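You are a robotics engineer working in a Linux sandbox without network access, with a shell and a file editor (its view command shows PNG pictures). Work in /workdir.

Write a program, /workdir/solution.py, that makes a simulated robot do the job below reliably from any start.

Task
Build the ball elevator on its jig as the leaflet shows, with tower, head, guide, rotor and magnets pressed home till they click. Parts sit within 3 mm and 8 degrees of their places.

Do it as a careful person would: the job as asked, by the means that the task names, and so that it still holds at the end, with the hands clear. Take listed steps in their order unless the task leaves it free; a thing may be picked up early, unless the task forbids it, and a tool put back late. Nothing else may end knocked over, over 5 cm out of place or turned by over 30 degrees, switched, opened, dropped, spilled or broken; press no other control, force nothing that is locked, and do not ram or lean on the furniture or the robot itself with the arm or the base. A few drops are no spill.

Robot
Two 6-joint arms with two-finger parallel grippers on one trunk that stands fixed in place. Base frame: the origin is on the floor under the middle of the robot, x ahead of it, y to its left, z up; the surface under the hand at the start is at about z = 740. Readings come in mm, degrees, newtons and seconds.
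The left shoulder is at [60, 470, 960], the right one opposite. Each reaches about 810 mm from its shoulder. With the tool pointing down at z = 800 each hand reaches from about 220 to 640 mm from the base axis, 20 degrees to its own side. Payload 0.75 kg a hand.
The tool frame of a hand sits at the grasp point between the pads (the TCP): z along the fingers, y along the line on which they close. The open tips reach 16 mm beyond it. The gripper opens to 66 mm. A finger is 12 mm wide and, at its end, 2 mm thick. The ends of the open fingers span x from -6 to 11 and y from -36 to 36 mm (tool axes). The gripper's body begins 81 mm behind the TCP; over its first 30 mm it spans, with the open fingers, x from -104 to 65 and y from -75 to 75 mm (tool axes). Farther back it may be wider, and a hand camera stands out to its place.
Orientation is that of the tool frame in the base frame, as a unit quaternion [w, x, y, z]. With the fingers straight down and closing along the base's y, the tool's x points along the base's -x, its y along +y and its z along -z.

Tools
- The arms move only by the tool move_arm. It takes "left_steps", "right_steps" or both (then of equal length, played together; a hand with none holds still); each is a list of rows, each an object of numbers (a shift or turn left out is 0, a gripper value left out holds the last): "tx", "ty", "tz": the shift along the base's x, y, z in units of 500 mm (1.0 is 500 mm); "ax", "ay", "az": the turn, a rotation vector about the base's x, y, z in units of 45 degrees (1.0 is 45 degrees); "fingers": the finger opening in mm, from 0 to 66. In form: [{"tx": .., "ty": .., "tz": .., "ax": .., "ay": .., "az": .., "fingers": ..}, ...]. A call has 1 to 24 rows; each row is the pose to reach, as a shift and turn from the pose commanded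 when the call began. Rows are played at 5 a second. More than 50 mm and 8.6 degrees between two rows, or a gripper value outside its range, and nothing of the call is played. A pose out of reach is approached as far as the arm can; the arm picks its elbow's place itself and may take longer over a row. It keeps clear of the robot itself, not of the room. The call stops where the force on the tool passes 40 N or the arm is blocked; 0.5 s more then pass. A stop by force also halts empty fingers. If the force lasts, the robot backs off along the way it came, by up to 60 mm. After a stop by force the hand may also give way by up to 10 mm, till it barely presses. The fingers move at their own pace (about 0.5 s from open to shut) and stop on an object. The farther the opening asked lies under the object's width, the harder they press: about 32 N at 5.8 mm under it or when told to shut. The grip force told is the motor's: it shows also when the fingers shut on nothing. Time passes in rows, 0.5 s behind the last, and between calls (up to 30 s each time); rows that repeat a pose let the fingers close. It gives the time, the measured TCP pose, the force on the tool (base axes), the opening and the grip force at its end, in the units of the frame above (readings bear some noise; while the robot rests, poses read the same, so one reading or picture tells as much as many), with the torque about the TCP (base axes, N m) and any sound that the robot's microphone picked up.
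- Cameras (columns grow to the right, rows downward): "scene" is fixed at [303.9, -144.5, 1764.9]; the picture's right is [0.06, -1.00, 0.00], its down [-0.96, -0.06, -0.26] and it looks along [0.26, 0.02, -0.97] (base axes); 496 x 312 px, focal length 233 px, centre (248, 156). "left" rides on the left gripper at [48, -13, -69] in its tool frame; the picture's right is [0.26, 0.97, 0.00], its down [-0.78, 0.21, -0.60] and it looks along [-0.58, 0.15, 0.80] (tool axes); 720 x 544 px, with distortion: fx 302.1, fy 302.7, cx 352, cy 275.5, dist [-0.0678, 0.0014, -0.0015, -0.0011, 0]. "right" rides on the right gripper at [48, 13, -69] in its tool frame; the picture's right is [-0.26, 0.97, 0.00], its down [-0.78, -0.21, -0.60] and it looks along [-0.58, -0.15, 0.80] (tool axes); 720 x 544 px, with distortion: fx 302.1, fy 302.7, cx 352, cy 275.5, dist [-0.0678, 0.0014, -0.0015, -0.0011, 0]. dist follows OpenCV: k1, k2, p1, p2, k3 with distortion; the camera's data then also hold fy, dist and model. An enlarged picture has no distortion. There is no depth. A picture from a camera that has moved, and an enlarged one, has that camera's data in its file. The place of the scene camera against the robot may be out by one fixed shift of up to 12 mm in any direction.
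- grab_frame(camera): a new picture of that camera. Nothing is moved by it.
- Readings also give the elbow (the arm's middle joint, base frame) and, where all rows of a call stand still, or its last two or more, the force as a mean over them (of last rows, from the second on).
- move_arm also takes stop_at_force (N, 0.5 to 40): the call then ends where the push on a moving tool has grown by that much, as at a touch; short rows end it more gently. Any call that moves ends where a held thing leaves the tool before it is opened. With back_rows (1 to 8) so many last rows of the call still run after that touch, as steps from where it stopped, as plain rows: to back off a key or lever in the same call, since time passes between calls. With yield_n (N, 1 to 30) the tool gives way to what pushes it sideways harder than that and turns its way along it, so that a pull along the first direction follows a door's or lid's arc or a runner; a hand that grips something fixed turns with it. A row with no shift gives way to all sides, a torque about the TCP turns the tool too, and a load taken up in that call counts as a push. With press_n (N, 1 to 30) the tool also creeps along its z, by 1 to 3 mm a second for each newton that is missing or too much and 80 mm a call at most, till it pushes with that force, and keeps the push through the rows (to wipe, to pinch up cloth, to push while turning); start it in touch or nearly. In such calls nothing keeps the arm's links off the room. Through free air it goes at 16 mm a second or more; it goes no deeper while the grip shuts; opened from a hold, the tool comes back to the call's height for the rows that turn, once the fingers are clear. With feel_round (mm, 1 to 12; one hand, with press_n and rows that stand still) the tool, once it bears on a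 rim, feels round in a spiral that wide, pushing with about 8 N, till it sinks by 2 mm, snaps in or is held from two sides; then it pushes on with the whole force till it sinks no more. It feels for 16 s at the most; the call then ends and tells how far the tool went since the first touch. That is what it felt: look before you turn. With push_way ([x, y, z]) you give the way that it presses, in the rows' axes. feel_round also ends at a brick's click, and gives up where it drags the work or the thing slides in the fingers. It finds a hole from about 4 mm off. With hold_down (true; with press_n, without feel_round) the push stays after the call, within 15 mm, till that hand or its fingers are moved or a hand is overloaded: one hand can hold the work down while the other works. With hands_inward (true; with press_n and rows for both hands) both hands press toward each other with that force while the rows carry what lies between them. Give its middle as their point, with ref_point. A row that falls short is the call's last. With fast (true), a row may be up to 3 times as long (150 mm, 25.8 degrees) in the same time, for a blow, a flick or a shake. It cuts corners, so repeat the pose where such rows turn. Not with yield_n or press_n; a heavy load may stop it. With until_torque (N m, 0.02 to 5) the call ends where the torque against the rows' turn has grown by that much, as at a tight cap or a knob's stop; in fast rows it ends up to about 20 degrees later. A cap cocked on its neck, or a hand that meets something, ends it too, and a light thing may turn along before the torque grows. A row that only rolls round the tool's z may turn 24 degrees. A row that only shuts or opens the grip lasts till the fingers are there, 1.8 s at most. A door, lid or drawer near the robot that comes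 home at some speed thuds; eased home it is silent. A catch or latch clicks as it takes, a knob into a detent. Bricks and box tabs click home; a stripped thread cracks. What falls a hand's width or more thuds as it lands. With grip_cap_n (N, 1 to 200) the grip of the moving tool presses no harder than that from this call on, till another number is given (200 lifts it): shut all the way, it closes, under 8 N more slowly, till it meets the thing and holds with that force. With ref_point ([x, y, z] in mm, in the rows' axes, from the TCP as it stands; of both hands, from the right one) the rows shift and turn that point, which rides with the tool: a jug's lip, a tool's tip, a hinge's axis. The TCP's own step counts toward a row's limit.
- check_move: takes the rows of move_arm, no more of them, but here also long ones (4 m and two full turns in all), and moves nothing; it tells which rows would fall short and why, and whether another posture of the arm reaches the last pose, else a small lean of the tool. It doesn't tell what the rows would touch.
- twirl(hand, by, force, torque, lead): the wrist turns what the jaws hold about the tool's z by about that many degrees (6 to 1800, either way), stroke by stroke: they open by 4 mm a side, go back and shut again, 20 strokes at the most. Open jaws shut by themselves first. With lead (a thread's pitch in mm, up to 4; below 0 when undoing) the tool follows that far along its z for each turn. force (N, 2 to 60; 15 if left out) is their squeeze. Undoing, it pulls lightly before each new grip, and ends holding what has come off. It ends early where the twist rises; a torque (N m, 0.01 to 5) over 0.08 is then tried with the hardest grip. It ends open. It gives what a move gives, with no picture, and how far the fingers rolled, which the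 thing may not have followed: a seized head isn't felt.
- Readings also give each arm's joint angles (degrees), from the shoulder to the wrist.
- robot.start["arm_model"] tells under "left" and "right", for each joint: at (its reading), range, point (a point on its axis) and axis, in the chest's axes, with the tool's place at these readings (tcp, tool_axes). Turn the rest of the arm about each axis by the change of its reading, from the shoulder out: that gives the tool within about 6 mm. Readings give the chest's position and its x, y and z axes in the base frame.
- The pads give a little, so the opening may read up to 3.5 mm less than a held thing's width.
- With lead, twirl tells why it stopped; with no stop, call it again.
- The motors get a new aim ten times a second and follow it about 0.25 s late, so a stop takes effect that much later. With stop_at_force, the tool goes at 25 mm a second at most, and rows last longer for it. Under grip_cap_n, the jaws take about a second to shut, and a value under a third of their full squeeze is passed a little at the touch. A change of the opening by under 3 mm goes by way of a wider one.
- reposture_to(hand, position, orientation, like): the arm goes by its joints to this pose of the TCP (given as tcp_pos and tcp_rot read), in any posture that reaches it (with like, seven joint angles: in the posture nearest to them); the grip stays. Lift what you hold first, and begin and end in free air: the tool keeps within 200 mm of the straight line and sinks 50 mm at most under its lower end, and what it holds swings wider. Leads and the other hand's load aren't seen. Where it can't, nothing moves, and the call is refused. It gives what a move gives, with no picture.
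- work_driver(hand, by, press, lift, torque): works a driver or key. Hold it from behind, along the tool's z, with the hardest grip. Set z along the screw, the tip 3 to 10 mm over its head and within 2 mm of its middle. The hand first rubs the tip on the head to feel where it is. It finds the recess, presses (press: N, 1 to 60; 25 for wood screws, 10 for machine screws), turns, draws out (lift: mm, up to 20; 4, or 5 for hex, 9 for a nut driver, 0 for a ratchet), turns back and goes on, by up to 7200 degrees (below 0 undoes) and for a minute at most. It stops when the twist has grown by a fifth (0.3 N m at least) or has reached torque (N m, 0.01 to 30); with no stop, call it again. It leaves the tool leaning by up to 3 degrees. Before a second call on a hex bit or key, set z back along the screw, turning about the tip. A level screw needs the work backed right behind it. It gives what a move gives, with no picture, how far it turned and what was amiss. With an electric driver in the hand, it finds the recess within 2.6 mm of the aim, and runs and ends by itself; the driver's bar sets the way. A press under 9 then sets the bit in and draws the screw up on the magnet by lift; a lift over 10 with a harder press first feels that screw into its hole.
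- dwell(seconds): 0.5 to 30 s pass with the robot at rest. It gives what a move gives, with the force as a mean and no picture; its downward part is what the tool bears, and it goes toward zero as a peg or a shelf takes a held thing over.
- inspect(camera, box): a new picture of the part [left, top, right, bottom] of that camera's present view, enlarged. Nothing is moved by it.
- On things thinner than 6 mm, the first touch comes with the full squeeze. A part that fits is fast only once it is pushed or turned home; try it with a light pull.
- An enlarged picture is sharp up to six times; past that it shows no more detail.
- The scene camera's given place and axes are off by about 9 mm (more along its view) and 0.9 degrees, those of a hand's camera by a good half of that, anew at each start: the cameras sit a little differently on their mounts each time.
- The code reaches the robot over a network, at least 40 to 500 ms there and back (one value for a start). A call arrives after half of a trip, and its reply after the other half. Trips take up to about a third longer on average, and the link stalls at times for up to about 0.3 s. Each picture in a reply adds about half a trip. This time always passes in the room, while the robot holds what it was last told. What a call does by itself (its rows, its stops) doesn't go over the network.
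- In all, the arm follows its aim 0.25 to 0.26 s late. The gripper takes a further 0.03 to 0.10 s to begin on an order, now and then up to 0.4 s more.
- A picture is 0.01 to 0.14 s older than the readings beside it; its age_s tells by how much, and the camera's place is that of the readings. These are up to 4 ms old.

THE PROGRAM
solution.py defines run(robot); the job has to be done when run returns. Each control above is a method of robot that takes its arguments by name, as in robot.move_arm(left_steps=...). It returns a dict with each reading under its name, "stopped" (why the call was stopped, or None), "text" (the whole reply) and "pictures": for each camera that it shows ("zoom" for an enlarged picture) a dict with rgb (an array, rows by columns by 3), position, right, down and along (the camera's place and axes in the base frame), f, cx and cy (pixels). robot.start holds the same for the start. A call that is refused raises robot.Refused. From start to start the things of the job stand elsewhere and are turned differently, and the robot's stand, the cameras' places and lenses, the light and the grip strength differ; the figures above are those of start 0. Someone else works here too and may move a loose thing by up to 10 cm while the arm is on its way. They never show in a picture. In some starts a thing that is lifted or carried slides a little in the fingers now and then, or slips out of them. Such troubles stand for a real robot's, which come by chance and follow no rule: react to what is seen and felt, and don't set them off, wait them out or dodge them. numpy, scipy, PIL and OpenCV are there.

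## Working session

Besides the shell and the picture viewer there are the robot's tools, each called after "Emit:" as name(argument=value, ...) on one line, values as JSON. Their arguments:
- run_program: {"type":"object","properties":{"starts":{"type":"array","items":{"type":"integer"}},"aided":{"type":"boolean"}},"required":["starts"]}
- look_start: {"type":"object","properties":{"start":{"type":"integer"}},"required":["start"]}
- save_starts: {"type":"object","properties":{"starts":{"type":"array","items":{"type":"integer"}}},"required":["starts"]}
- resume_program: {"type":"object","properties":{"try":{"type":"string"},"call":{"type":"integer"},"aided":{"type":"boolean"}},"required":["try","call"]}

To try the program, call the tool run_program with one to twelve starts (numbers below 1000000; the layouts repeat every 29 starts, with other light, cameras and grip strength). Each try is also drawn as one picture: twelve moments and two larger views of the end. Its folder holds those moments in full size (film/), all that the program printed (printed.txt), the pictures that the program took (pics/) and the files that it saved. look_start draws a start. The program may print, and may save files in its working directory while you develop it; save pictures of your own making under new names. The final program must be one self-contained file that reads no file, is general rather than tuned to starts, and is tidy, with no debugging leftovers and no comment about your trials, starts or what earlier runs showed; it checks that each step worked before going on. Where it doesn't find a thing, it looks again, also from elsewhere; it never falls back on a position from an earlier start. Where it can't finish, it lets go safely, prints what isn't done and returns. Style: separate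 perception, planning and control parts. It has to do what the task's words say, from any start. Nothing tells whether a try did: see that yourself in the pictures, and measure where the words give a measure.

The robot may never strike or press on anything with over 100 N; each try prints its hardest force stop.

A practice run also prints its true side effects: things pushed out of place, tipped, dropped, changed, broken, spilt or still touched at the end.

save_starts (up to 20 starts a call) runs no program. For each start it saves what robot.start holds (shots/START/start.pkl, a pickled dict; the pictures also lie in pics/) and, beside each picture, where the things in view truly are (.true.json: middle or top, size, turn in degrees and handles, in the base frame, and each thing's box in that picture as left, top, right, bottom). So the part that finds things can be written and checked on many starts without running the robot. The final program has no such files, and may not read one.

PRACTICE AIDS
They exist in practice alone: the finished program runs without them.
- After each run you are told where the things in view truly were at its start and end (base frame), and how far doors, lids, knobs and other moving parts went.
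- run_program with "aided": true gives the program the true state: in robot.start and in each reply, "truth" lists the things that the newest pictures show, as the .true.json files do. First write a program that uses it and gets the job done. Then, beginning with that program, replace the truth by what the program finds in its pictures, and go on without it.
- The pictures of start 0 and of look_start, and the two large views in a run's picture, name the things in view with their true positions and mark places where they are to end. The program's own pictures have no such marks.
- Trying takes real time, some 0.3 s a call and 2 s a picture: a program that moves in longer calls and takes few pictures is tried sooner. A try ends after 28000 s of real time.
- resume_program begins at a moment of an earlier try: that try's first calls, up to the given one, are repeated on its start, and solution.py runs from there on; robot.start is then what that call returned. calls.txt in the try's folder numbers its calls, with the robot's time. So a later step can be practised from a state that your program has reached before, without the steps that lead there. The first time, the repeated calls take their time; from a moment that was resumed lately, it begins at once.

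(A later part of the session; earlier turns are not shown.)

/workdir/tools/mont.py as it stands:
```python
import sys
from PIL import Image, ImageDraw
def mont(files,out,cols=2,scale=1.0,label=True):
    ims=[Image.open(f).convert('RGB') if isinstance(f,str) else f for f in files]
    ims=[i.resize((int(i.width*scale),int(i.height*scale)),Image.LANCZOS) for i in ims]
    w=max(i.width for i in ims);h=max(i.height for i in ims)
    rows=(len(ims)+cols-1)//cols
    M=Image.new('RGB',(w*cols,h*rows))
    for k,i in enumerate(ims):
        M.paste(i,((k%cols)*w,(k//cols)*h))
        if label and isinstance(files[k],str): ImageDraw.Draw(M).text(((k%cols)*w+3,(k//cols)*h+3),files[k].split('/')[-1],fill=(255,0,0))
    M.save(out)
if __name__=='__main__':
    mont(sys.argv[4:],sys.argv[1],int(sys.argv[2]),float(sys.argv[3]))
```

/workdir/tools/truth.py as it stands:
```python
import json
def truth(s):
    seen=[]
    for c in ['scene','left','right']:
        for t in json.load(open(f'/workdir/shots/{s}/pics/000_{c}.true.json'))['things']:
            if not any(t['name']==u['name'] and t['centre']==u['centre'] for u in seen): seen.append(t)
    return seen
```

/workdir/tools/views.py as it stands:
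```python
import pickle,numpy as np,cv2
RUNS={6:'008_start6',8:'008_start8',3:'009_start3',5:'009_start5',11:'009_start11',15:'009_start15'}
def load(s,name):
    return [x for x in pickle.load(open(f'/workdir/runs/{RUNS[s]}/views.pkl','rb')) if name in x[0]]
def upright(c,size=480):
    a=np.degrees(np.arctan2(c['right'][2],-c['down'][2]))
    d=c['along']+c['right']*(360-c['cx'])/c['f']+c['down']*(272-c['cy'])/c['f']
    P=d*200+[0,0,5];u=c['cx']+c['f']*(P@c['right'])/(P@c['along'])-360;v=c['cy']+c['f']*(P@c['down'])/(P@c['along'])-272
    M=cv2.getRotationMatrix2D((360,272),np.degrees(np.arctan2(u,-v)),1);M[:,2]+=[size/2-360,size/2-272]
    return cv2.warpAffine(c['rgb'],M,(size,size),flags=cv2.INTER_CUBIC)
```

View /workdir/tmp/a.png

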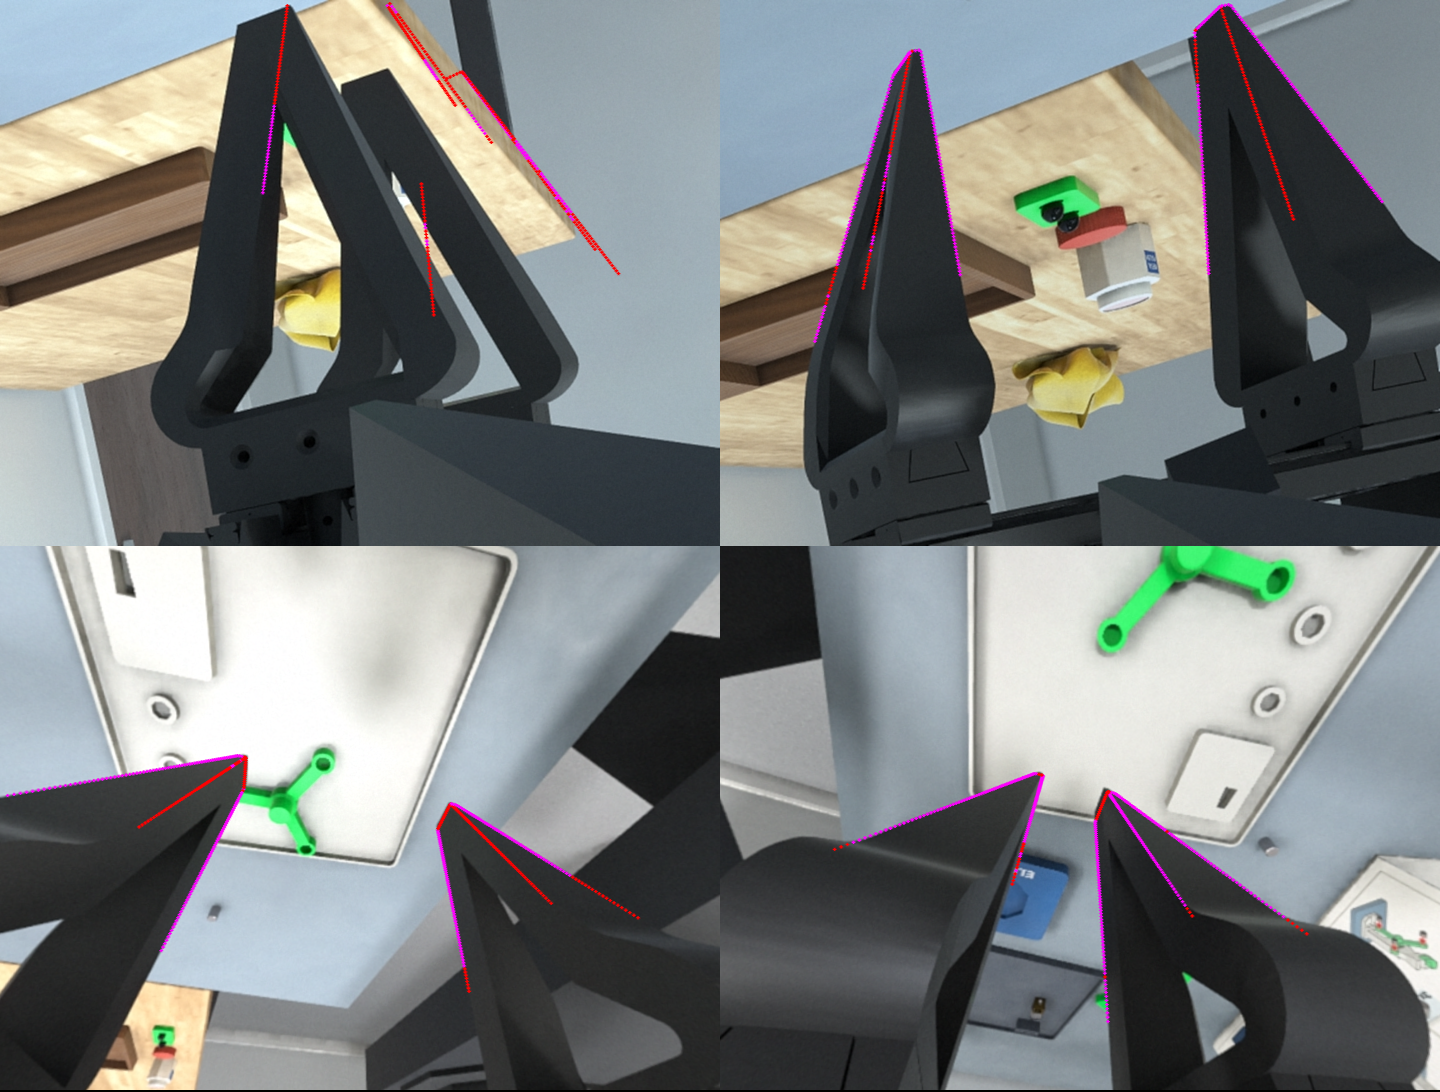

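```bash
cd /workdir && ls -la . src tools exp runs shots | head -120
```

```text
.:
total 52
drwxr-xr-x 10 agent agent 4096 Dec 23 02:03 .
drwxr-xr-x 22 root  root  4096 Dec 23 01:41 ..
drwxr-xr-x  2 agent agent 4096 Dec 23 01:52 exp
drwxr-xr-x  2 agent agent 4096 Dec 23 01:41 pics
drwxr-xr-x 15 agent agent 4096 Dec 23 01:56 runs
drwxr-xr-x 21 agent agent 4096 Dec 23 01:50 shots
-rw-r--r--  1 agent agent 8031 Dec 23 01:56 solution.py
drwxr-xr-x  2 agent agent 4096 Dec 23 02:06 src
drwxr-xr-x  3 agent agent 4096 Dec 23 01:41 start0
drwxr-xr-x  2 agent agent 4096 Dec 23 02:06 tmp
drwxr-xr-x  2 agent agent 4096 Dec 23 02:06 tools

exp:
total 36
drwxr-xr-x  2 agent agent 4096 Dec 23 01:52 .
drwxr-xr-x 10 agent agent 4096 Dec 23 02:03 ..
-rw-r--r--  1 agent agent  528 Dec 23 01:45 e1.py
-rw-r--r--  1 agent agent  755 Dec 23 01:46 e2.py
-rw-r--r--  1 agent agent  906 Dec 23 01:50 e3.py
-rw-r--r--  1 agent agent 2154 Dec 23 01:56 e4.py
-rw-r--r--  1 agent agent 1194 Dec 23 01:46 kin.py
-rw-r--r--  1 agent agent 2413 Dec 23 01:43 lib0.py
-rw-r--r--  1 agent agent 2270 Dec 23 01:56 view.py

runs:
total 60
drwxr-xr-x 15 agent agent 4096 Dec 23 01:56 .
drwxr-xr-x 10 agent agent 4096 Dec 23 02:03 ..
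drwxr-xr-x  4 agent agent 4096 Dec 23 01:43 002_start0
drwxr-xr-x  4 agent agent 4096 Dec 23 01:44 003_start0
drwxr-xr-x  4 agent agent 4096 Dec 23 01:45 004_start0
drwxr-xr-x  4 agent agent 4096 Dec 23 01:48 005_start0
drwxr-xr-x  4 agent agent 4096 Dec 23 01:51 007_start0
drwxr-xr-x  4 agent agent 4096 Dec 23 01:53 008_start3
drwxr-xr-x  4 agent agent 4096 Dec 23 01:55 008_start5
drwxr-xr-x  4 agent agent 4096 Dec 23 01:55 008_start6
drwxr-xr-x  4 agent agent 4096 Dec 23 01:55 008_start8
drwxr-xr-x  4 agent agent 4096 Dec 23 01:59 009_start11
drwxr-xr-x  4 agent agent 4096 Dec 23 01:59 009_start15
drwxr-xr-x  4 agent agent 4096 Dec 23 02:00 009_start3
drwxr-xr-x  4 agent agent 4096 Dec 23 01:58 009_start5

shots:
total 84
drwxr-xr-x 21 agent agent 4096 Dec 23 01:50 .
drwxr-xr-x 10 agent agent 4096 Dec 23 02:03 ..
drwxr-xr-x  3 agent agent 4096 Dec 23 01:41 0
drwxr-xr-x  3 agent agent 4096 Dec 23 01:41 1
drwxr-xr-x  3 agent agent 4096 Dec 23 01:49 10
drwxr-xr-x  3 agent agent 4096 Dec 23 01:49 11
drwxr-xr-x  3 agent agent 4096 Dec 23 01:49 12
drwxr-xr-x  3 agent agent 4096 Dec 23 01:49 13
drwxr-xr-x  3 agent agent 4096 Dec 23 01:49 14
drwxr-xr-x  3 agent agent 4096 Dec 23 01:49 15
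drwxr-xr-x  3 agent agent 4096 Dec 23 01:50 16
drwxr-xr-x  3 agent agent 4096 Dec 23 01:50 17
drwxr-xr-x  3 agent agent 4096 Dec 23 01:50 18
drwxr-xr-x  3 agent agent 4096 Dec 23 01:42 2
drwxr-xr-x  3 agent agent 4096 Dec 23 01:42 3
drwxr-xr-x  3 agent agent 4096 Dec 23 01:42 4
drwxr-xr-x  3 agent agent 4096 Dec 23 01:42 5
drwxr-xr-x  3 agent agent 4096 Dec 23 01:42 6
drwxr-xr-x  3 agent agent 4096 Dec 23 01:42 7
drwxr-xr-x  3 agent agent 4096 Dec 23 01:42 8
drwxr-xr-x  3 agent agent 4096 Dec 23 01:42 9

src:
total 44
drwxr-xr-x  2 agent agent  4096 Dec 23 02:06 .
drwxr-xr-x 10 agent agent  4096 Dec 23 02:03 ..
-rw-r--r--  1 agent agent   445 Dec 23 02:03 00_head.py
-rw-r--r--  1 agent agent  9812 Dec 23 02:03 10_geometry.py
-rw-r--r--  1 agent agent  3958 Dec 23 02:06 15_kinematics.py
-rw-r--r--  1 agent agent 13794 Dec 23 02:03 30_vision.py

tools:
total 48
drwxr-xr-x  2 agent agent 4096 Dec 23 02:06 .
drwxr-xr-x 10 agent agent 4096 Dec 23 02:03 ..
-rw-r--r--  1 agent agent 1797 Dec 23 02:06 calib.py
-rw-r--r--  1 agent agent 1275 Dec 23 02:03 dev.py
-rw-r--r--  1 agent agent 2738 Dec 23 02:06 finger.py
-rw-r--r--  1 agent agent 3492 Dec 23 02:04 measure.py
-rw-r--r--  1 agent agent 4991 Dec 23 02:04 models.py
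-rw-r--r--  1 agent agent  722 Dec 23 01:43 mont.py
-rw-r--r--  1 agent agent 2376 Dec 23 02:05 params.json
-rw-r--r--  1 agent agent  287 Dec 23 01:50 truth.py
-rw-r--r--  1 agent agent  710 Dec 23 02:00 views.py
```

```bash
cd /workdir && cat src/00_head.py src/10_geometry.py src/15_kinematics.py
```

```text
"""Builds the ball elevator on its jig with two soft arms and their hand cameras.

Lengths are in mm and angles in degrees. A pose is a 4 x 4 matrix.
The file runs from geometry and shapes through perception and planning to control and the job itself.
"""
import itertools
from functools import cached_property, lru_cache

import cv2
import numpy as np
from scipy.spatial import ConvexHull, cKDTree
from scipy.spatial.transform import Rotation


# ======================================================================================================
# Geometry
# ======================================================================================================

X, Y, Z = np.eye(3)
RAD = np.pi / 180
norm = np.linalg.norm


def unit(v):
    v = np.asarray(v, float)
    return v / np.maximum(norm(v, axis=-1, keepdims=True), 1e-12)


def pose(position=(0, 0, 0), axes=None):
    T = np.eye(4)
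    T[:3, 3] = position
    if axes is not None:
        T[:3, :3] = axes
    return T


def shift(x=0.0, y=0.0, z=0.0):
    return pose((x, y, z))


def turn(vector):
    """The pose turned by this rotation vector."""
    return pose(axes=cv2.Rodrigues(np.asarray(vector, float) * RAD)[0])


def turn_about(point, vector):
    return pose(point) @ turn(vector) @ pose(-np.asarray(point, float))


def turn_of(T):
    return Rotation.from_matrix(T[:3, :3]).as_rotvec(degrees=True)


def turn_between(a, b):
    """The shortest rotation vector that takes direction a to direction b."""
    return unit(np.cross(a, b)) * angle_between(a, b)


def angle_between(a, b):
    return np.arccos(np.clip((unit(a) * unit(b)).sum(-1), -1, 1)) / RAD


def inverse(T):
    return np.linalg.inv(T)


def apply(T, points):
    return np.asarray(points, float) @ T[:3, :3].T + T[:3, 3]


def nudged(T, step):
    """T moved by a shift and a rotation vector given in its own axes."""
    return T @ pose(step[:3]) @ turn(step[3:])


def difference(A, B):
    """The step for which nudged(A, step) is B."""
    E = inverse(A) @ B
    return np.r_[E[:3, 3], turn_of(E)]


def gap(A, B):
    """Distance and angle between two poses."""
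    step = difference(A, B)
    return norm(step[:3]), norm(step[3:])


def axes_from(z, y):
    """Axes with this z, and y as near to the given one as can be; works on stacks of vectors."""
    z, y = np.broadcast_arrays(unit(z), y)
    x = unit(np.cross(y, z))
    return np.stack([x, np.cross(z, x), z], -1)


def poses(positions, axes):
    positions, _ = np.broadcast_arrays(positions, axes[..., 0])
    T = np.zeros(positions.shape[:-1] + (4, 4))
    T[..., :3, :3], T[..., :3, 3], T[..., 3, 3] = axes, positions, 1
    return T


def heading(azimuth, elevation=0.0):
    a, e = np.broadcast_arrays(np.multiply(azimuth, RAD), np.multiply(elevation, RAD))
    return np.stack([np.cos(a) * np.cos(e), np.sin(a) * np.cos(e), np.sin(e)], -1)


def carry_over(T):
    """The matrix that gives a small step of a frame as the step of frame T, which rides on it."""
    back = T[:3, :3].T
    M = np.zeros((6, 6))
    M[:3, :3] = M[3:, 3:] = back
    M[:3, 3:] = back @ np.cross(np.eye(3), T[:3, 3]).T * RAD
    return M


def box(x0, x1, y0, y1, z0, z1):
    return np.array(list(itertools.product((x0, x1), (y0, y1), (z0, z1))), float)


def prism(outline, low, high, axis=2):
    """The corners of a convex outline drawn out along an axis."""
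    outline = np.asarray(outline, float)
    return np.vstack([np.insert(outline, axis, level, axis=1) for level in (low, high)])


def circle(radius, centre=(0, 0), sides=24):
    return centre + radius * (1 + 3.3 / sides ** 2) * heading(np.arange(sides) * 360 / sides)[:, :2]


def rounded(x0, x1, y0, y1, radius):
    corners = [(x1 - radius, y1 - radius), (x0 + radius, y1 - radius),
               (x0 + radius, y0 + radius), (x1 - radius, y0 + radius)]
    return np.vstack([c + radius * heading(90 * k + np.linspace(0, 90, 5))[:, :2] for k, c in enumerate(corners)])


def mirrored(half):
    """An outline from its half at positive y."""
    return np.vstack([half, np.multiply(half, (1, -1))])


def planes_of(corners):
    planes = ConvexHull(corners).equations
    alike = np.abs(planes[:, None] - planes[None]).max(-1) < 1e-4
    return planes[alike.argmax(1) == np.arange(len(planes))]


def clipped(corners, plane):
    """The part of a convex piece behind a plane, or None."""
    height = corners @ plane[:3] + plane[3]
    if height.min() > -1e-3:
        return None
    low, high = height < -1e-6, height > 1e-6
    share = (height[low][:, None] / (height[low][:, None] - height[high]))[..., None]
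    crossings = corners[low][:, None] * (1 - share) + corners[high] * share
    points = np.vstack([corners[~high], crossings.reshape(-1, 3)])
    return points[ConvexHull(points).vertices]


def carved(pieces, *holes):
    """Convex pieces that fill the given ones less the convex holes."""
    for hole in holes:
        kept, planes = [], planes_of(hole)
        for piece in pieces:
            rest, outside = piece, []
            for plane in planes:
                outside.append(clipped(rest, -plane))
                rest = clipped(rest, plane)
                if rest is None:
                    break
            kept += [piece] if rest is None else [part for part in outside if part is not None]
        pieces = kept
    return pieces


class Shape:
    """A solid made of convex pieces, with points along its edges and over its surface."""

    def __init__(self, pieces, colour="plain", spacing=1.0):
        self.pieces, self.colour, self.spacing = [np.asarray(p, float) for p in pieces], colour, spacing
        planes = [planes_of(p) for p in self.pieces]
        self.planes = np.vstack(planes).astype(np.float32)
        ends = np.cumsum([len(p) for p in planes])
        self.spans = [slice(a, b) for a, b in zip(np.r_[0, ends], ends)]
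        corners = np.vstack(self.pieces)
        self.corners = corners[ConvexHull(corners).vertices]
        self.low, self.high = corners.min(0), corners.max(0)
        self.centre = (self.low + self.high) / 2
        self.radius = norm(corners - self.centre, axis=1).max()

    def heights(self, points):
        return self.planes[:, :3] @ np.asarray(points, np.float32).T + self.planes[:, 3:]

    def distance(self, points):
        """A lower bound of each point's distance; negative inside."""
        heights = self.heights(points)
        return np.min([heights[span].max(0) for span in self.spans], 0)

    def blocks(self, starts, ends, margin):
        """Which of the straight lines pass through the solid, grown by the margin."""
        a = self.heights(starts) - np.float32(margin)
        rate = self.heights(np.atleast_2d(ends)) - np.float32(margin) - a
        falling = rate < 0
        crossing = -a / np.where(falling, rate - np.float32(1e-9), rate + np.float32(1e-9))
        enter, leave = np.where(falling, crossing, np.float32(0)), np.where(falling, np.float32(1), crossing)
        hit = np.zeros(len(starts), bool)
        for span in self.spans:
            hit |= enter[span].max(0, initial=0) < leave[span].min(0, initial=1)
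        return hit

    @cached_property
    def edges(self):
        """Points on the edges, their directions, the normals of the two faces, and the inner angles."""
        points, ways, faces = [], [], []
        for piece in self.pieces:
            hull = ConvexHull(piece)
            normals = hull.equations[:, :3]
            for i, k in zip(*np.nonzero(hull.neighbors > np.arange(len(normals))[:, None])):
                if normals[i] @ normals[hull.neighbors[i, k]] < 0.9999:
                    a, b = piece[np.delete(hull.simplices[i], k)]
                    count = max(1, round(norm(b - a) / self.spacing))
                    points.append(a + np.outer((np.arange(count) + 0.5) / count, b - a))
                    ways += [b - a] * count
                    faces += [normals[i]] * count
        points, ways, first = np.vstack(points), unit(ways), np.array(faces)
        pairs = cKDTree(points).query_pairs(0.55 * self.spacing, output_type="ndarray").T
        twice = (np.abs((ways[pairs[0]] * ways[pairs[1]]).sum(1)) > 0.9999) & \
                (norm(np.cross(points[pairs[0]] - points[pairs[1]], ways[pairs[0]]), axis=1) < 0.01)
        points, ways, first = (np.delete(a, pairs[1][twice], 0) for a in (points, ways, first))
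        second = np.cross(ways, first)

        def around(angle):
            angle = np.reshape(angle, (-1, 1)) * RAD
            return first * np.cos(angle) + second * np.sin(angle)

        def solid(angle):
            return self.distance(points + 0.05 * around(angle)) < 1e-4

        def border(angle, entering):
            for step in 30 / 2 ** np.arange(1, 7):
                angle = np.where(solid(angle + step) == entering, angle, angle + step)
            return angle

        inside = np.stack([solid(a) for a in range(7, 367, 30)], 1)
        enters, leaves = ~inside & np.roll(inside, -1, 1), inside & ~np.roll(inside, -1, 1)
        begin, end = border(7.0 + 30 * enters.argmax(1), True), border(7.0 + 30 * leaves.argmax(1), False)
        inner = (end - begin) % 360
        real = (enters.sum(1) == 1) & (np.abs(inner - 180) > 4)
        return tuple(a[real] for a in (points, ways, around(begin - 90), around(end + 90), inner))

    def outline(self, eye, most=400):
        """The edge points seen from the eye: places, directions, the way outwards, and whether on the rim."""
        points, ways, first, second, inner = self.edges
        sight = eye - points
        faces_a, faces_b = (sight * first).sum(1) > 0, (sight * second).sum(1) > 0
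        hiding = (faces_a != faces_b) & (inner < 180)
        index = np.flatnonzero(hiding | faces_a & faces_b & (np.abs(inner - 180) > 32))
        index = index[::1 + len(index) // (2 * most)]
        index = index[~self.blocks(points[index], eye, -0.02)]
        outwards = unit(np.cross(ways[index], sight[index]))
        outwards *= np.sign((outwards * (first[index] + second[index])).sum(1))[:, None]
        rim = hiding[index]
        beside = points[index][rim] + 0.3 * outwards[rim]
        rim[rim] = ~self.blocks(beside, beside + 2 * self.radius * unit(beside - eye), 0)
        return points[index], ways[index], outwards, rim


# ======================================================================================================
# The arms' kinematics (six joints; all functions work on stacks of postures)
# ======================================================================================================

HANDS = ("left", "right")
SIDE = {"left": 1.0, "right": -1.0}
UPPER_ARM, UPPER_BEND, FOREARM, WRIST_TO_TCP = 305.85, 11.227, 300.0, 199.75
JOINT_LOW = np.array([-60, -60, 38, -168, -98, -168.0])
JOINT_HIGH = np.array([95, 64, 150, 168, 112, 168.0])


def other_hand(hand):
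    return HANDS[1 - HANDS.index(hand)]


def spin(axis, angles):
    """Rotation matrices about one of the three axes."""
    c, s = np.cos(angles * RAD), np.sin(angles * RAD)
    i, j = (axis + 1) % 3, (axis + 2) % 3
    R = np.zeros(np.shape(angles) + (3, 3))
    R[..., axis, axis], R[..., i, i], R[..., j, j], R[..., i, j], R[..., j, i] = 1, c, c, -s, s
    return R


class Chain:
    """The links of one arm."""

    TOOL = np.array([[0, 0, 1.0], [0, 1, 0], [-1, 0, 0]])

    def __init__(self, hand, shoulder):
        self.shoulder = np.asarray(shoulder, float)
        self.signs = np.where([1, 0, 0, 1, 0, 1], -SIDE[hand], 1)

    def links(self, q):
        """The tool's pose, and each joint's place and axis."""
        q = np.moveaxis(np.asarray(q, float) * self.signs, -1, 0)
        waist = spin(2, q[0])
        elbow = self.shoulder + UPPER_ARM * (waist @ spin(1, q[1] + UPPER_BEND))[..., 2]
        forearm = waist @ spin(1, q[1] + q[2] - 90) @ spin(0, q[3])
        wrist = elbow + FOREARM * forearm[..., 0]
        hand = forearm @ spin(1, q[4]) @ spin(0, q[5])
        shoulder = np.broadcast_to(self.shoulder, elbow.shape)
        places = np.stack([shoulder, shoulder, elbow, wrist, wrist, wrist], -2)
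        axes = np.stack([waist[..., 2], waist[..., 1], waist[..., 1], forearm[..., 0], forearm[..., 1], hand[..., 0]], -2)
        return poses(wrist + WRIST_TO_TCP * hand[..., 0], hand @ self.TOOL), places, axes * self.signs[:, None]

    def tool(self, q):
        return self.links(q)[0]

    def rates(self, q):
        """The tool's step, in its own axes, for one degree of each joint."""
        T, places, axes = self.links(q)
        return np.hstack([np.cross(axes, T[:3, 3] - places) @ T[:3, :3] * RAD, axes @ T[:3, :3]]).T

    def posture(self, T, flipped=False):
        """The joint angles that give the tool this pose; out of reach, the elbow comes out straight."""
        wrist = T[..., :3, 3] - WRIST_TO_TCP * T[..., :3, 2] - self.shoulder
        span = norm(wrist, axis=-1)
        lean = np.arctan2(np.hypot(wrist[..., 0], wrist[..., 1]), wrist[..., 2]) / RAD
        rise, drop = (np.arccos(np.clip((a * a + span * span - b * b) / (2 * a * span), -1, 1)) / RAD
                      for a, b in ((UPPER_ARM, FOREARM), (FOREARM, UPPER_ARM)))
        waist, shoulder = np.arctan2(wrist[..., 1], wrist[..., 0]) / RAD, lean - rise - UPPER_BEND
        M = np.swapaxes(spin(2, waist) @ spin(1, lean + drop - 90), -1, -2) @ T[..., :3, :3] @ self.TOOL.T
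        s = np.where(flipped, -1.0, 1.0)
        roll, twist = np.arctan2(s * M[..., 1, 0], -s * M[..., 2, 0]), np.arctan2(s * M[..., 0, 1], s * M[..., 0, 2])
        bend = s * np.arccos(np.clip(M[..., 0, 0], -1, 1))
        return np.stack([waist, shoulder, lean + drop - shoulder, roll / RAD, bend / RAD, twist / RAD], -1) * self.signs

    def loads(self, q):
        """About the torque (N m) that the arm's own weight puts on each joint."""
        T, places, axes = self.links(q)
        shoulder, elbow, wrist = places[..., 1, :], places[..., 2, :], places[..., 3, :]
        masses = [(0.8, 0.3 * shoulder + 0.7 * elbow, 2), (0.75, 0.4 * elbow + 0.6 * wrist, 3),
                  (1.0, T[..., :3, :] @ [-18, 0, -115, 1], 6)]
        return sum(mass * 9.81e-3 * np.cross(at[..., None, :] - places, axes)[..., 2] * (np.arange(6) < joints)
                   for mass, at, joints in masses)
```

```bash
cd /workdir && cat src/30_vision.py && cat tools/dev.py
```

```text
# ======================================================================================================
# Perception: fitting shapes to the edges in pictures
# ======================================================================================================

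class Body:
    """Something with a pose, and mostly a shape. One that is mounted on another moves with it."""

    def __init__(self, T, shape=None, on=None):
        self.local, self.shape, self.on = np.array(T, float), shape, on

    @property
    def T(self):
        return self.local if self.on is None else self.on.T @ self.local

    @property
    def centre(self):
        return apply(self.T, self.shape.centre)

    def chain(self):
        return [self] + ([] if self.on is None else self.on.chain())

    def distance(self, points):
        return self.shape.distance(apply(inverse(self.T), points))

    def hides(self, points, eye, margin):
        back = inverse(self.T)
        points, eye = apply(back, points), apply(back, eye)
        off_line = norm(np.cross(unit(points - eye), self.shape.centre - eye), axis=1)
        hidden = off_line < self.shape.radius + margin
        if hidden.any():
            hidden[hidden] = self.shape.blocks(points[hidden], eye, margin)
        return hidden


class View:
    """A picture without distortion, and the camera (a Body: x right, y down, z along) that took it."""

    def __init__(self, picture, camera):
        self.rgb, self.f, self.camera = np.ascontiguousarray(picture["rgb"]), float(picture["f"]), camera
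        self.middle = np.array([picture["cx"], picture["cy"]], float) - 0.5
        self.size = np.array(self.rgb.shape[1::-1])
        self.layers = {}

    @property
    def eye(self):
        return self.camera.T[:3, 3]

    def project(self, points):
        local = apply(inverse(self.camera.T), points)
        return self.middle + self.f * local[..., :2] / np.maximum(local[..., 2:], 1.0)

    def shows(self, pixels, border=3):
        return ((pixels > border) & (pixels < self.size - 1 - border)).all(-1)

    def rays(self, pixels):
        flat = (np.asarray(pixels, float) - self.middle) / self.f
        return unit(np.insert(flat, 2, 1, axis=-1)) @ self.camera.T[:3, :3].T

    def on_level(self, pixels, z):
        rays = self.rays(pixels)
        return self.eye + rays * (z - self.eye[2]) / np.minimum(rays[..., 2:], -0.02)

    def tint(self, colour):
        """How surely each pixel has this colour, from 0 to 1."""
        r, g, b = cv2.split(cv2.GaussianBlur(self.rgb, (0, 0), 0.7).astype(np.float32))
        if colour == "green":
            return np.clip((g - np.maximum(r, b) - 4) / (g + 15) * 3.2 - 0.2, 0, 1)
        if colour == "blue":
            return np.clip(np.minimum((b - r - 3) / (b + 15) * 4 - 1.0, (b - g) / (b + 15) * 8 - 0.4), 0, 1)
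        return np.clip(np.minimum((np.minimum(r, 1.3 * g) - b - 4) / (r + 15) * 4 - 0.8, (r - g + 6) / 8), 0, 1)

    def slopes(self, level):
        """The colour gradients along the columns and rows, in the picture made 2 ** level times smaller."""
        if level not in self.layers:
            image = self.rgb
            for _ in range(level):
                image = cv2.pyrDown(image)
            image = cv2.GaussianBlur(image.astype(np.float32), (0, 0), 0.6 if level else 0.9)
            self.layers[level] = [cv2.Sobel(image, -1, *order, scale=0.125) for order in ((1, 0), (0, 1))]
        return self.layers[level]

    def forget(self):
        self.layers = {}


def sample(image, pixels):
    pixels = np.asarray(pixels, np.float32)
    return cv2.remap(image, pixels[..., 0], pixels[..., 1], cv2.INTER_LINEAR, borderMode=cv2.BORDER_REPLICATE)


HUES = {"green": np.float32([-0.6, 1, -0.4]), "blue": np.float32([-1, 0.25, 0.55]),
        "black": np.float32([-0.33, -0.33, -0.33])}


class Trace:
    """The edges of one body as one view should show them, and the edges that it does show nearby."""

    def __init__(self, view, body, others=(), most=400):
        self.view, self.body = view, body
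        T, eye = body.T, view.eye
        points, ways, outwards, rim = body.shape.outline(apply(inverse(T), eye), most)
        world = apply(T, points)
        self.whole = len(points)
        seen = view.shows(view.project(world)) & (np.abs((unit(world - eye) * (ways @ T[:3, :3].T)).sum(1)) < 0.97)
        for other in others:
            if other is not body and seen.any():
                margin = 0.8 if other.shape.colour == "black" else -0.05
                seen[seen] = ~other.hides(world[seen] + unit(eye - world[seen]) * 0.4, eye, margin)
        self.points, self.rim, world = points[seen], rim[seen], world[seen]
        self.pixels = view.project(world)
        along = unit(view.project(world + 0.1 * ways[seen] @ T[:3, :3].T) - self.pixels)
        self.normals = along[:, ::-1] * (1, -1)
        out = view.project(world + 0.1 * outwards[seen] @ T[:3, :3].T) - self.pixels
        self.normals *= np.where((self.normals * out).sum(1) < 0, -1, 1)[:, None]
        self.scale = view.f / max(20.0, (body.centre - eye) @ view.camera.T[:3, 2])

    def __len__(self):
        return len(self.points)

    def search(self, reach):
        """Finds the three clearest edges within reach (pixels) across each point."""
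        level = int(np.clip(np.ceil(np.log2(reach / 12)), 0, 3))
        steps = np.arange(-np.ceil(reach / 2 ** level) - 1, np.ceil(reach / 2 ** level) + 2)
        lines = self.pixels[:, None] / 2 ** level + steps[:, None] * self.normals[:, None]
        aside = self.normals[:, None, ::-1] * (1.5, -1.5)
        gx, gy = ((sample(g, lines - aside) + sample(g, lines + aside)) / 2 for g in self.view.slopes(level))
        nx, ny = np.float32(self.normals).T[:, :, None, None]
        across, along = gx * nx + gy * ny, gx * ny - gy * nx
        strength = np.sqrt(np.einsum("ijk,ijk->ij", across, across) / 3)
        askew = np.sqrt(np.einsum("ijk,ijk->ij", along, along) / 3)
        trust = np.ones(len(self))
        hue = HUES.get(self.body.shape.colour)
        if hue is not None:
            strength[self.rim] = np.maximum(-across[self.rim] @ hue, 0)
            askew[self.rim] = np.abs(along[self.rim] @ hue)
            trust[~self.rim] = 0.6
        left, here, right = strength[:, :-2], strength[:, 1:-1], strength[:, 2:]
        clear = np.maximum(here - 1.5 * askew[:, 1:-1] - 0.5, 0) * (here >= left) * (here > right)
        best = np.argsort(-clear, axis=1)[:, :3]
        left, here, right, clear = (np.take_along_axis(a, best, 1) for a in (left, here, right, clear))
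        offsets = (steps[best + 1] + 0.5 * (right - left) / np.maximum(2 * here - left - right, 1e-3)) * 2 ** level
        self.found = (self.pixels * self.normals).sum(1)[:, None] + np.where(clear > 0, offsets, 0)
        halo = (np.abs(best - best[:, :1]) < 5) & (here < 0.25 * here[:, :1])
        self.clarity = clear / (clear + 2.5) * ~halo
        self.trust = trust

    def misses(self, tolerance):
        """For each point the way (pixels) to the edge that suits it best, and how far that edge is believed."""
        now = (self.view.project(apply(self.body.T, self.points)) * self.normals).sum(1)
        misses = self.found - now[:, None]
        belief = self.clarity * np.maximum(1 - (misses / tolerance) ** 2, 0) ** 2
        best = np.arange(len(self)), belief.argmax(1)
        return misses[best], belief[best]

    def rates(self, body):
        """How fast each point crosses its edge, in pixels, as that body is nudged with it."""
        camera, world = self.view.camera.T, apply(self.body.T, self.points)
        local = apply(inverse(camera), world)
        depth = np.maximum(local[:, 2:], 1.0)
        inward = (self.normals * local[:, :2]).sum(1, keepdims=True) / depth
        T = body.T
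        rate = np.hstack([self.normals, -inward]) * self.view.f / depth @ camera[:3, :3].T @ T[:3, :3]
        return np.hstack([rate, np.cross(apply(inverse(T), world), rate) * RAD])

    def support(self, rim_only=False):
        """The share of the points that lie on an edge of the picture."""
        if len(self) < 8:
            return 0.0
        _, belief = self.misses(max(2.0, 0.45 * self.scale))
        weights = self.rim + 0.0 if rim_only else np.where(self.rim, 1.0, self.trust ** 3)
        return float(np.minimum(2.5 * belief, 1) @ weights / max(weights.sum(), 1))


class Tie:
    """What is known beforehand: a body's pose relative to another (or to the base frame), and how surely."""

    def __init__(self, body, spread, to=None, T=None, axes=None):
        """The spread is (mm, degrees), or six such numbers along and about the axes of a pose riding on the body."""
        self.body, self.to = body, to
        self.T = self.now() if T is None else T
        spread = np.repeat(spread, 3) if len(spread) == 2 else np.asarray(spread)
        self.weights = np.diag(1.0 / spread) @ (np.eye(6) if axes is None else carry_over(axes))

    def now(self):
        return self.body.T if self.to is None else inverse(self.to.T) @ self.body.T

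    def rows(self, free):
        J = np.zeros((6, 6 * len(free)))
        for i, body in enumerate(free):
            sign = (body in self.body.chain()) - (self.to is not None and body in self.to.chain())
            if sign:
                J[:, 6 * i:6 * i + 6] = sign * carry_over(inverse(body.T) @ self.body.T)
        return self.weights @ J, self.weights @ difference(self.now(), self.T)


def fit(pairs, free, ties, reaches, others=(), most=400):
    """Moves the free bodies (cameras too) till the bodies' edges lie on those of the views that they are paired with.

    Each reach (mm) is one round of searching for edges. Gives the last traces and the covariance of the free bodies.
    """
    traces, H = [], np.eye(6 * len(free))
    for reach in reaches:
        traces = [Trace(view, body, others, most) for view, body in pairs]
        used = [trace for trace in traces if len(trace) >= 8]
        for trace in used:
            trace.search(max(3.0, reach * trace.scale))
        for share in (1.3, 0.9, 0.6, 0.45):
            H, pull = 1e-6 * np.eye(6 * len(free)), np.zeros(6 * len(free))
            for tie in ties:
                J, miss = tie.rows(free)
                H, pull = H + J.T @ J, pull + J.T @ miss
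            for trace in used:
                miss, belief = trace.misses(max(2.0, share * reach * trace.scale))
                J = np.zeros((len(trace), 6 * len(free)))
                for i, body in enumerate(free):
                    sign = (body in trace.body.chain()) - (body in trace.view.camera.chain())
                    if sign:
                        J[:, 6 * i:6 * i + 6] = sign * trace.rates(body)
                noise = 0.35 ** 2 + (max(0.05, 0.08 * reach) * trace.scale) ** 2
                weighted = J.T * (belief * trace.trust / noise * min(1.0, 40 / len(trace)))
                H, pull = H + weighted @ J, pull + weighted @ miss
            for body, step in zip(free, np.linalg.solve(H, pull).reshape(-1, 6)):
                body.local = nudged(body.local, step)
    return traces, np.linalg.inv(H)


class Matcher:
    """Slides outlines over a view to find where they fit best, roughly but from far off."""

    BINS = 8

    def __init__(self, view, colour, cell):
        """The cell is the size, in pixels, of the steps of the search."""
        self.view, self.cell, self.signed = view, max(1.0, cell), colour in ("green", "blue")
        image = -80 * view.tint(colour) if self.signed else view.rgb
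        image = cv2.resize(image, None, fx=1 / self.cell, fy=1 / self.cell, interpolation=cv2.INTER_AREA)
        image = cv2.GaussianBlur(np.float32(image), (0, 0), 0.7)
        gx, gy = (np.atleast_3d(cv2.Sobel(image, -1, *order, scale=0.125)) for order in ((1, 0), (0, 1)))
        channel = (gx * gx + gy * gy).argmax(-1)[..., None]
        size, angle = cv2.cartToPolar(*(np.take_along_axis(g, channel, -1)[..., 0] for g in (gx, gy)))
        size = np.maximum(size - 0.7, 0)
        size, self.maps = size / (size + 3), []
        for k in range(self.BINS * (1 + self.signed)):
            match = np.cos(angle - np.float32(k * np.pi / self.BINS))
            match = np.maximum(match, 0) if self.signed else match
            for _ in range(3):
                match *= match
            match *= size
            self.maps.append(0.4 * match + 0.6 * cv2.dilate(match, np.ones((3, 3), np.uint8)))
        self.maps, self.pad = np.array(self.maps), 0

    def slide(self, body, reach, others=()):
        """The best score of the body's outline within reach (mm) across the line of sight, and its pose there."""
        trace = Trace(self.view, body, others, most=70)
        keep = trace.rim if self.signed else np.ones(len(trace), bool)
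        if keep.sum() < 8:
            return 0.0, body.T
        span = int(reach * trace.scale / self.cell) + 1
        if span >= self.pad:
            more = span + 2 - self.pad
            self.maps, self.pad = np.pad(self.maps, ((0, 0), (more, more), (more, more))), span + 2
        cells = np.rint((trace.pixels[keep] + 0.5) / self.cell - 0.5).astype(int) + self.pad - span
        angles = np.arctan2(trace.normals[keep, 1], trace.normals[keep, 0])
        bins = np.rint(angles / np.pi * self.BINS).astype(int) % len(self.maps)
        total = np.zeros((2 * span + 1, 2 * span + 1), np.float32)
        for k, (u, v) in zip(bins, cells):
            total += self.maps[k, v:v + 2 * span + 1, u:u + 2 * span + 1]
        _, best, _, place = cv2.minMaxLoc(cv2.GaussianBlur(total, (0, 0), 0.6))
        eye, centre = self.view.eye, body.centre
        ray = self.view.rays(self.view.project(centre) + (np.array(place) - span) * self.cell)
        return best / keep.sum(), pose(eye + ray * norm(centre - eye) - centre) @ body.T

import sys,glob,pickle,time,os
sys.path.insert(0,'/workdir/tools')
for f in sorted(glob.glob('/workdir/src/*.py')): exec(compile(open(f).read(),f,'exec'))
from mont import mont,Image
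from views import load,upright
from truth import truth
np.set_printoptions(precision=2,suppress=True,linewidth=200)
def campose(c):
    u,_,v=np.linalg.svd(np.stack([c['right'],c['down'],c['along']],1));return pose(c['position'],u@v)
def draw(view,bodies,others=(),zoom=1,crop=True,size=None):
    img=cv2.resize(view.rgb,None,fx=zoom,fy=zoom,interpolation=cv2.INTER_CUBIC);allp=[]
    for b in bodies:
        t=Trace(view,b,others,2000)
        if len(t)<8: continue
        t.search(4);_,bel=t.misses(max(2,.45*t.scale));allp.append(t.pixels)
        for p,w in zip(t.pixels,bel): cv2.circle(img,tuple(np.rint(((p+.5)*zoom-.5)*16).astype(int)),18,(255,0,255) if w>.2 else (255,0,0),-1,cv2.LINE_AA,4)
    if crop and allp:
        p=np.vstack(allp);c=(p.min(0)+p.max(0))/2*zoom;r=((p.max(0)-p.min(0)).max()/2+25)*zoom
        im=Image.fromarray(img).crop((int(c[0]-r),int(c[1]-r),int(c[0]+r),int(c[1]+r)))
        return im.resize((size,size),Image.LANCZOS) if size else im
    im=Image.fromarray(img)
    return im.resize((size,int(size*im.height/im.width)),Image.LANCZOS) if size else im
```

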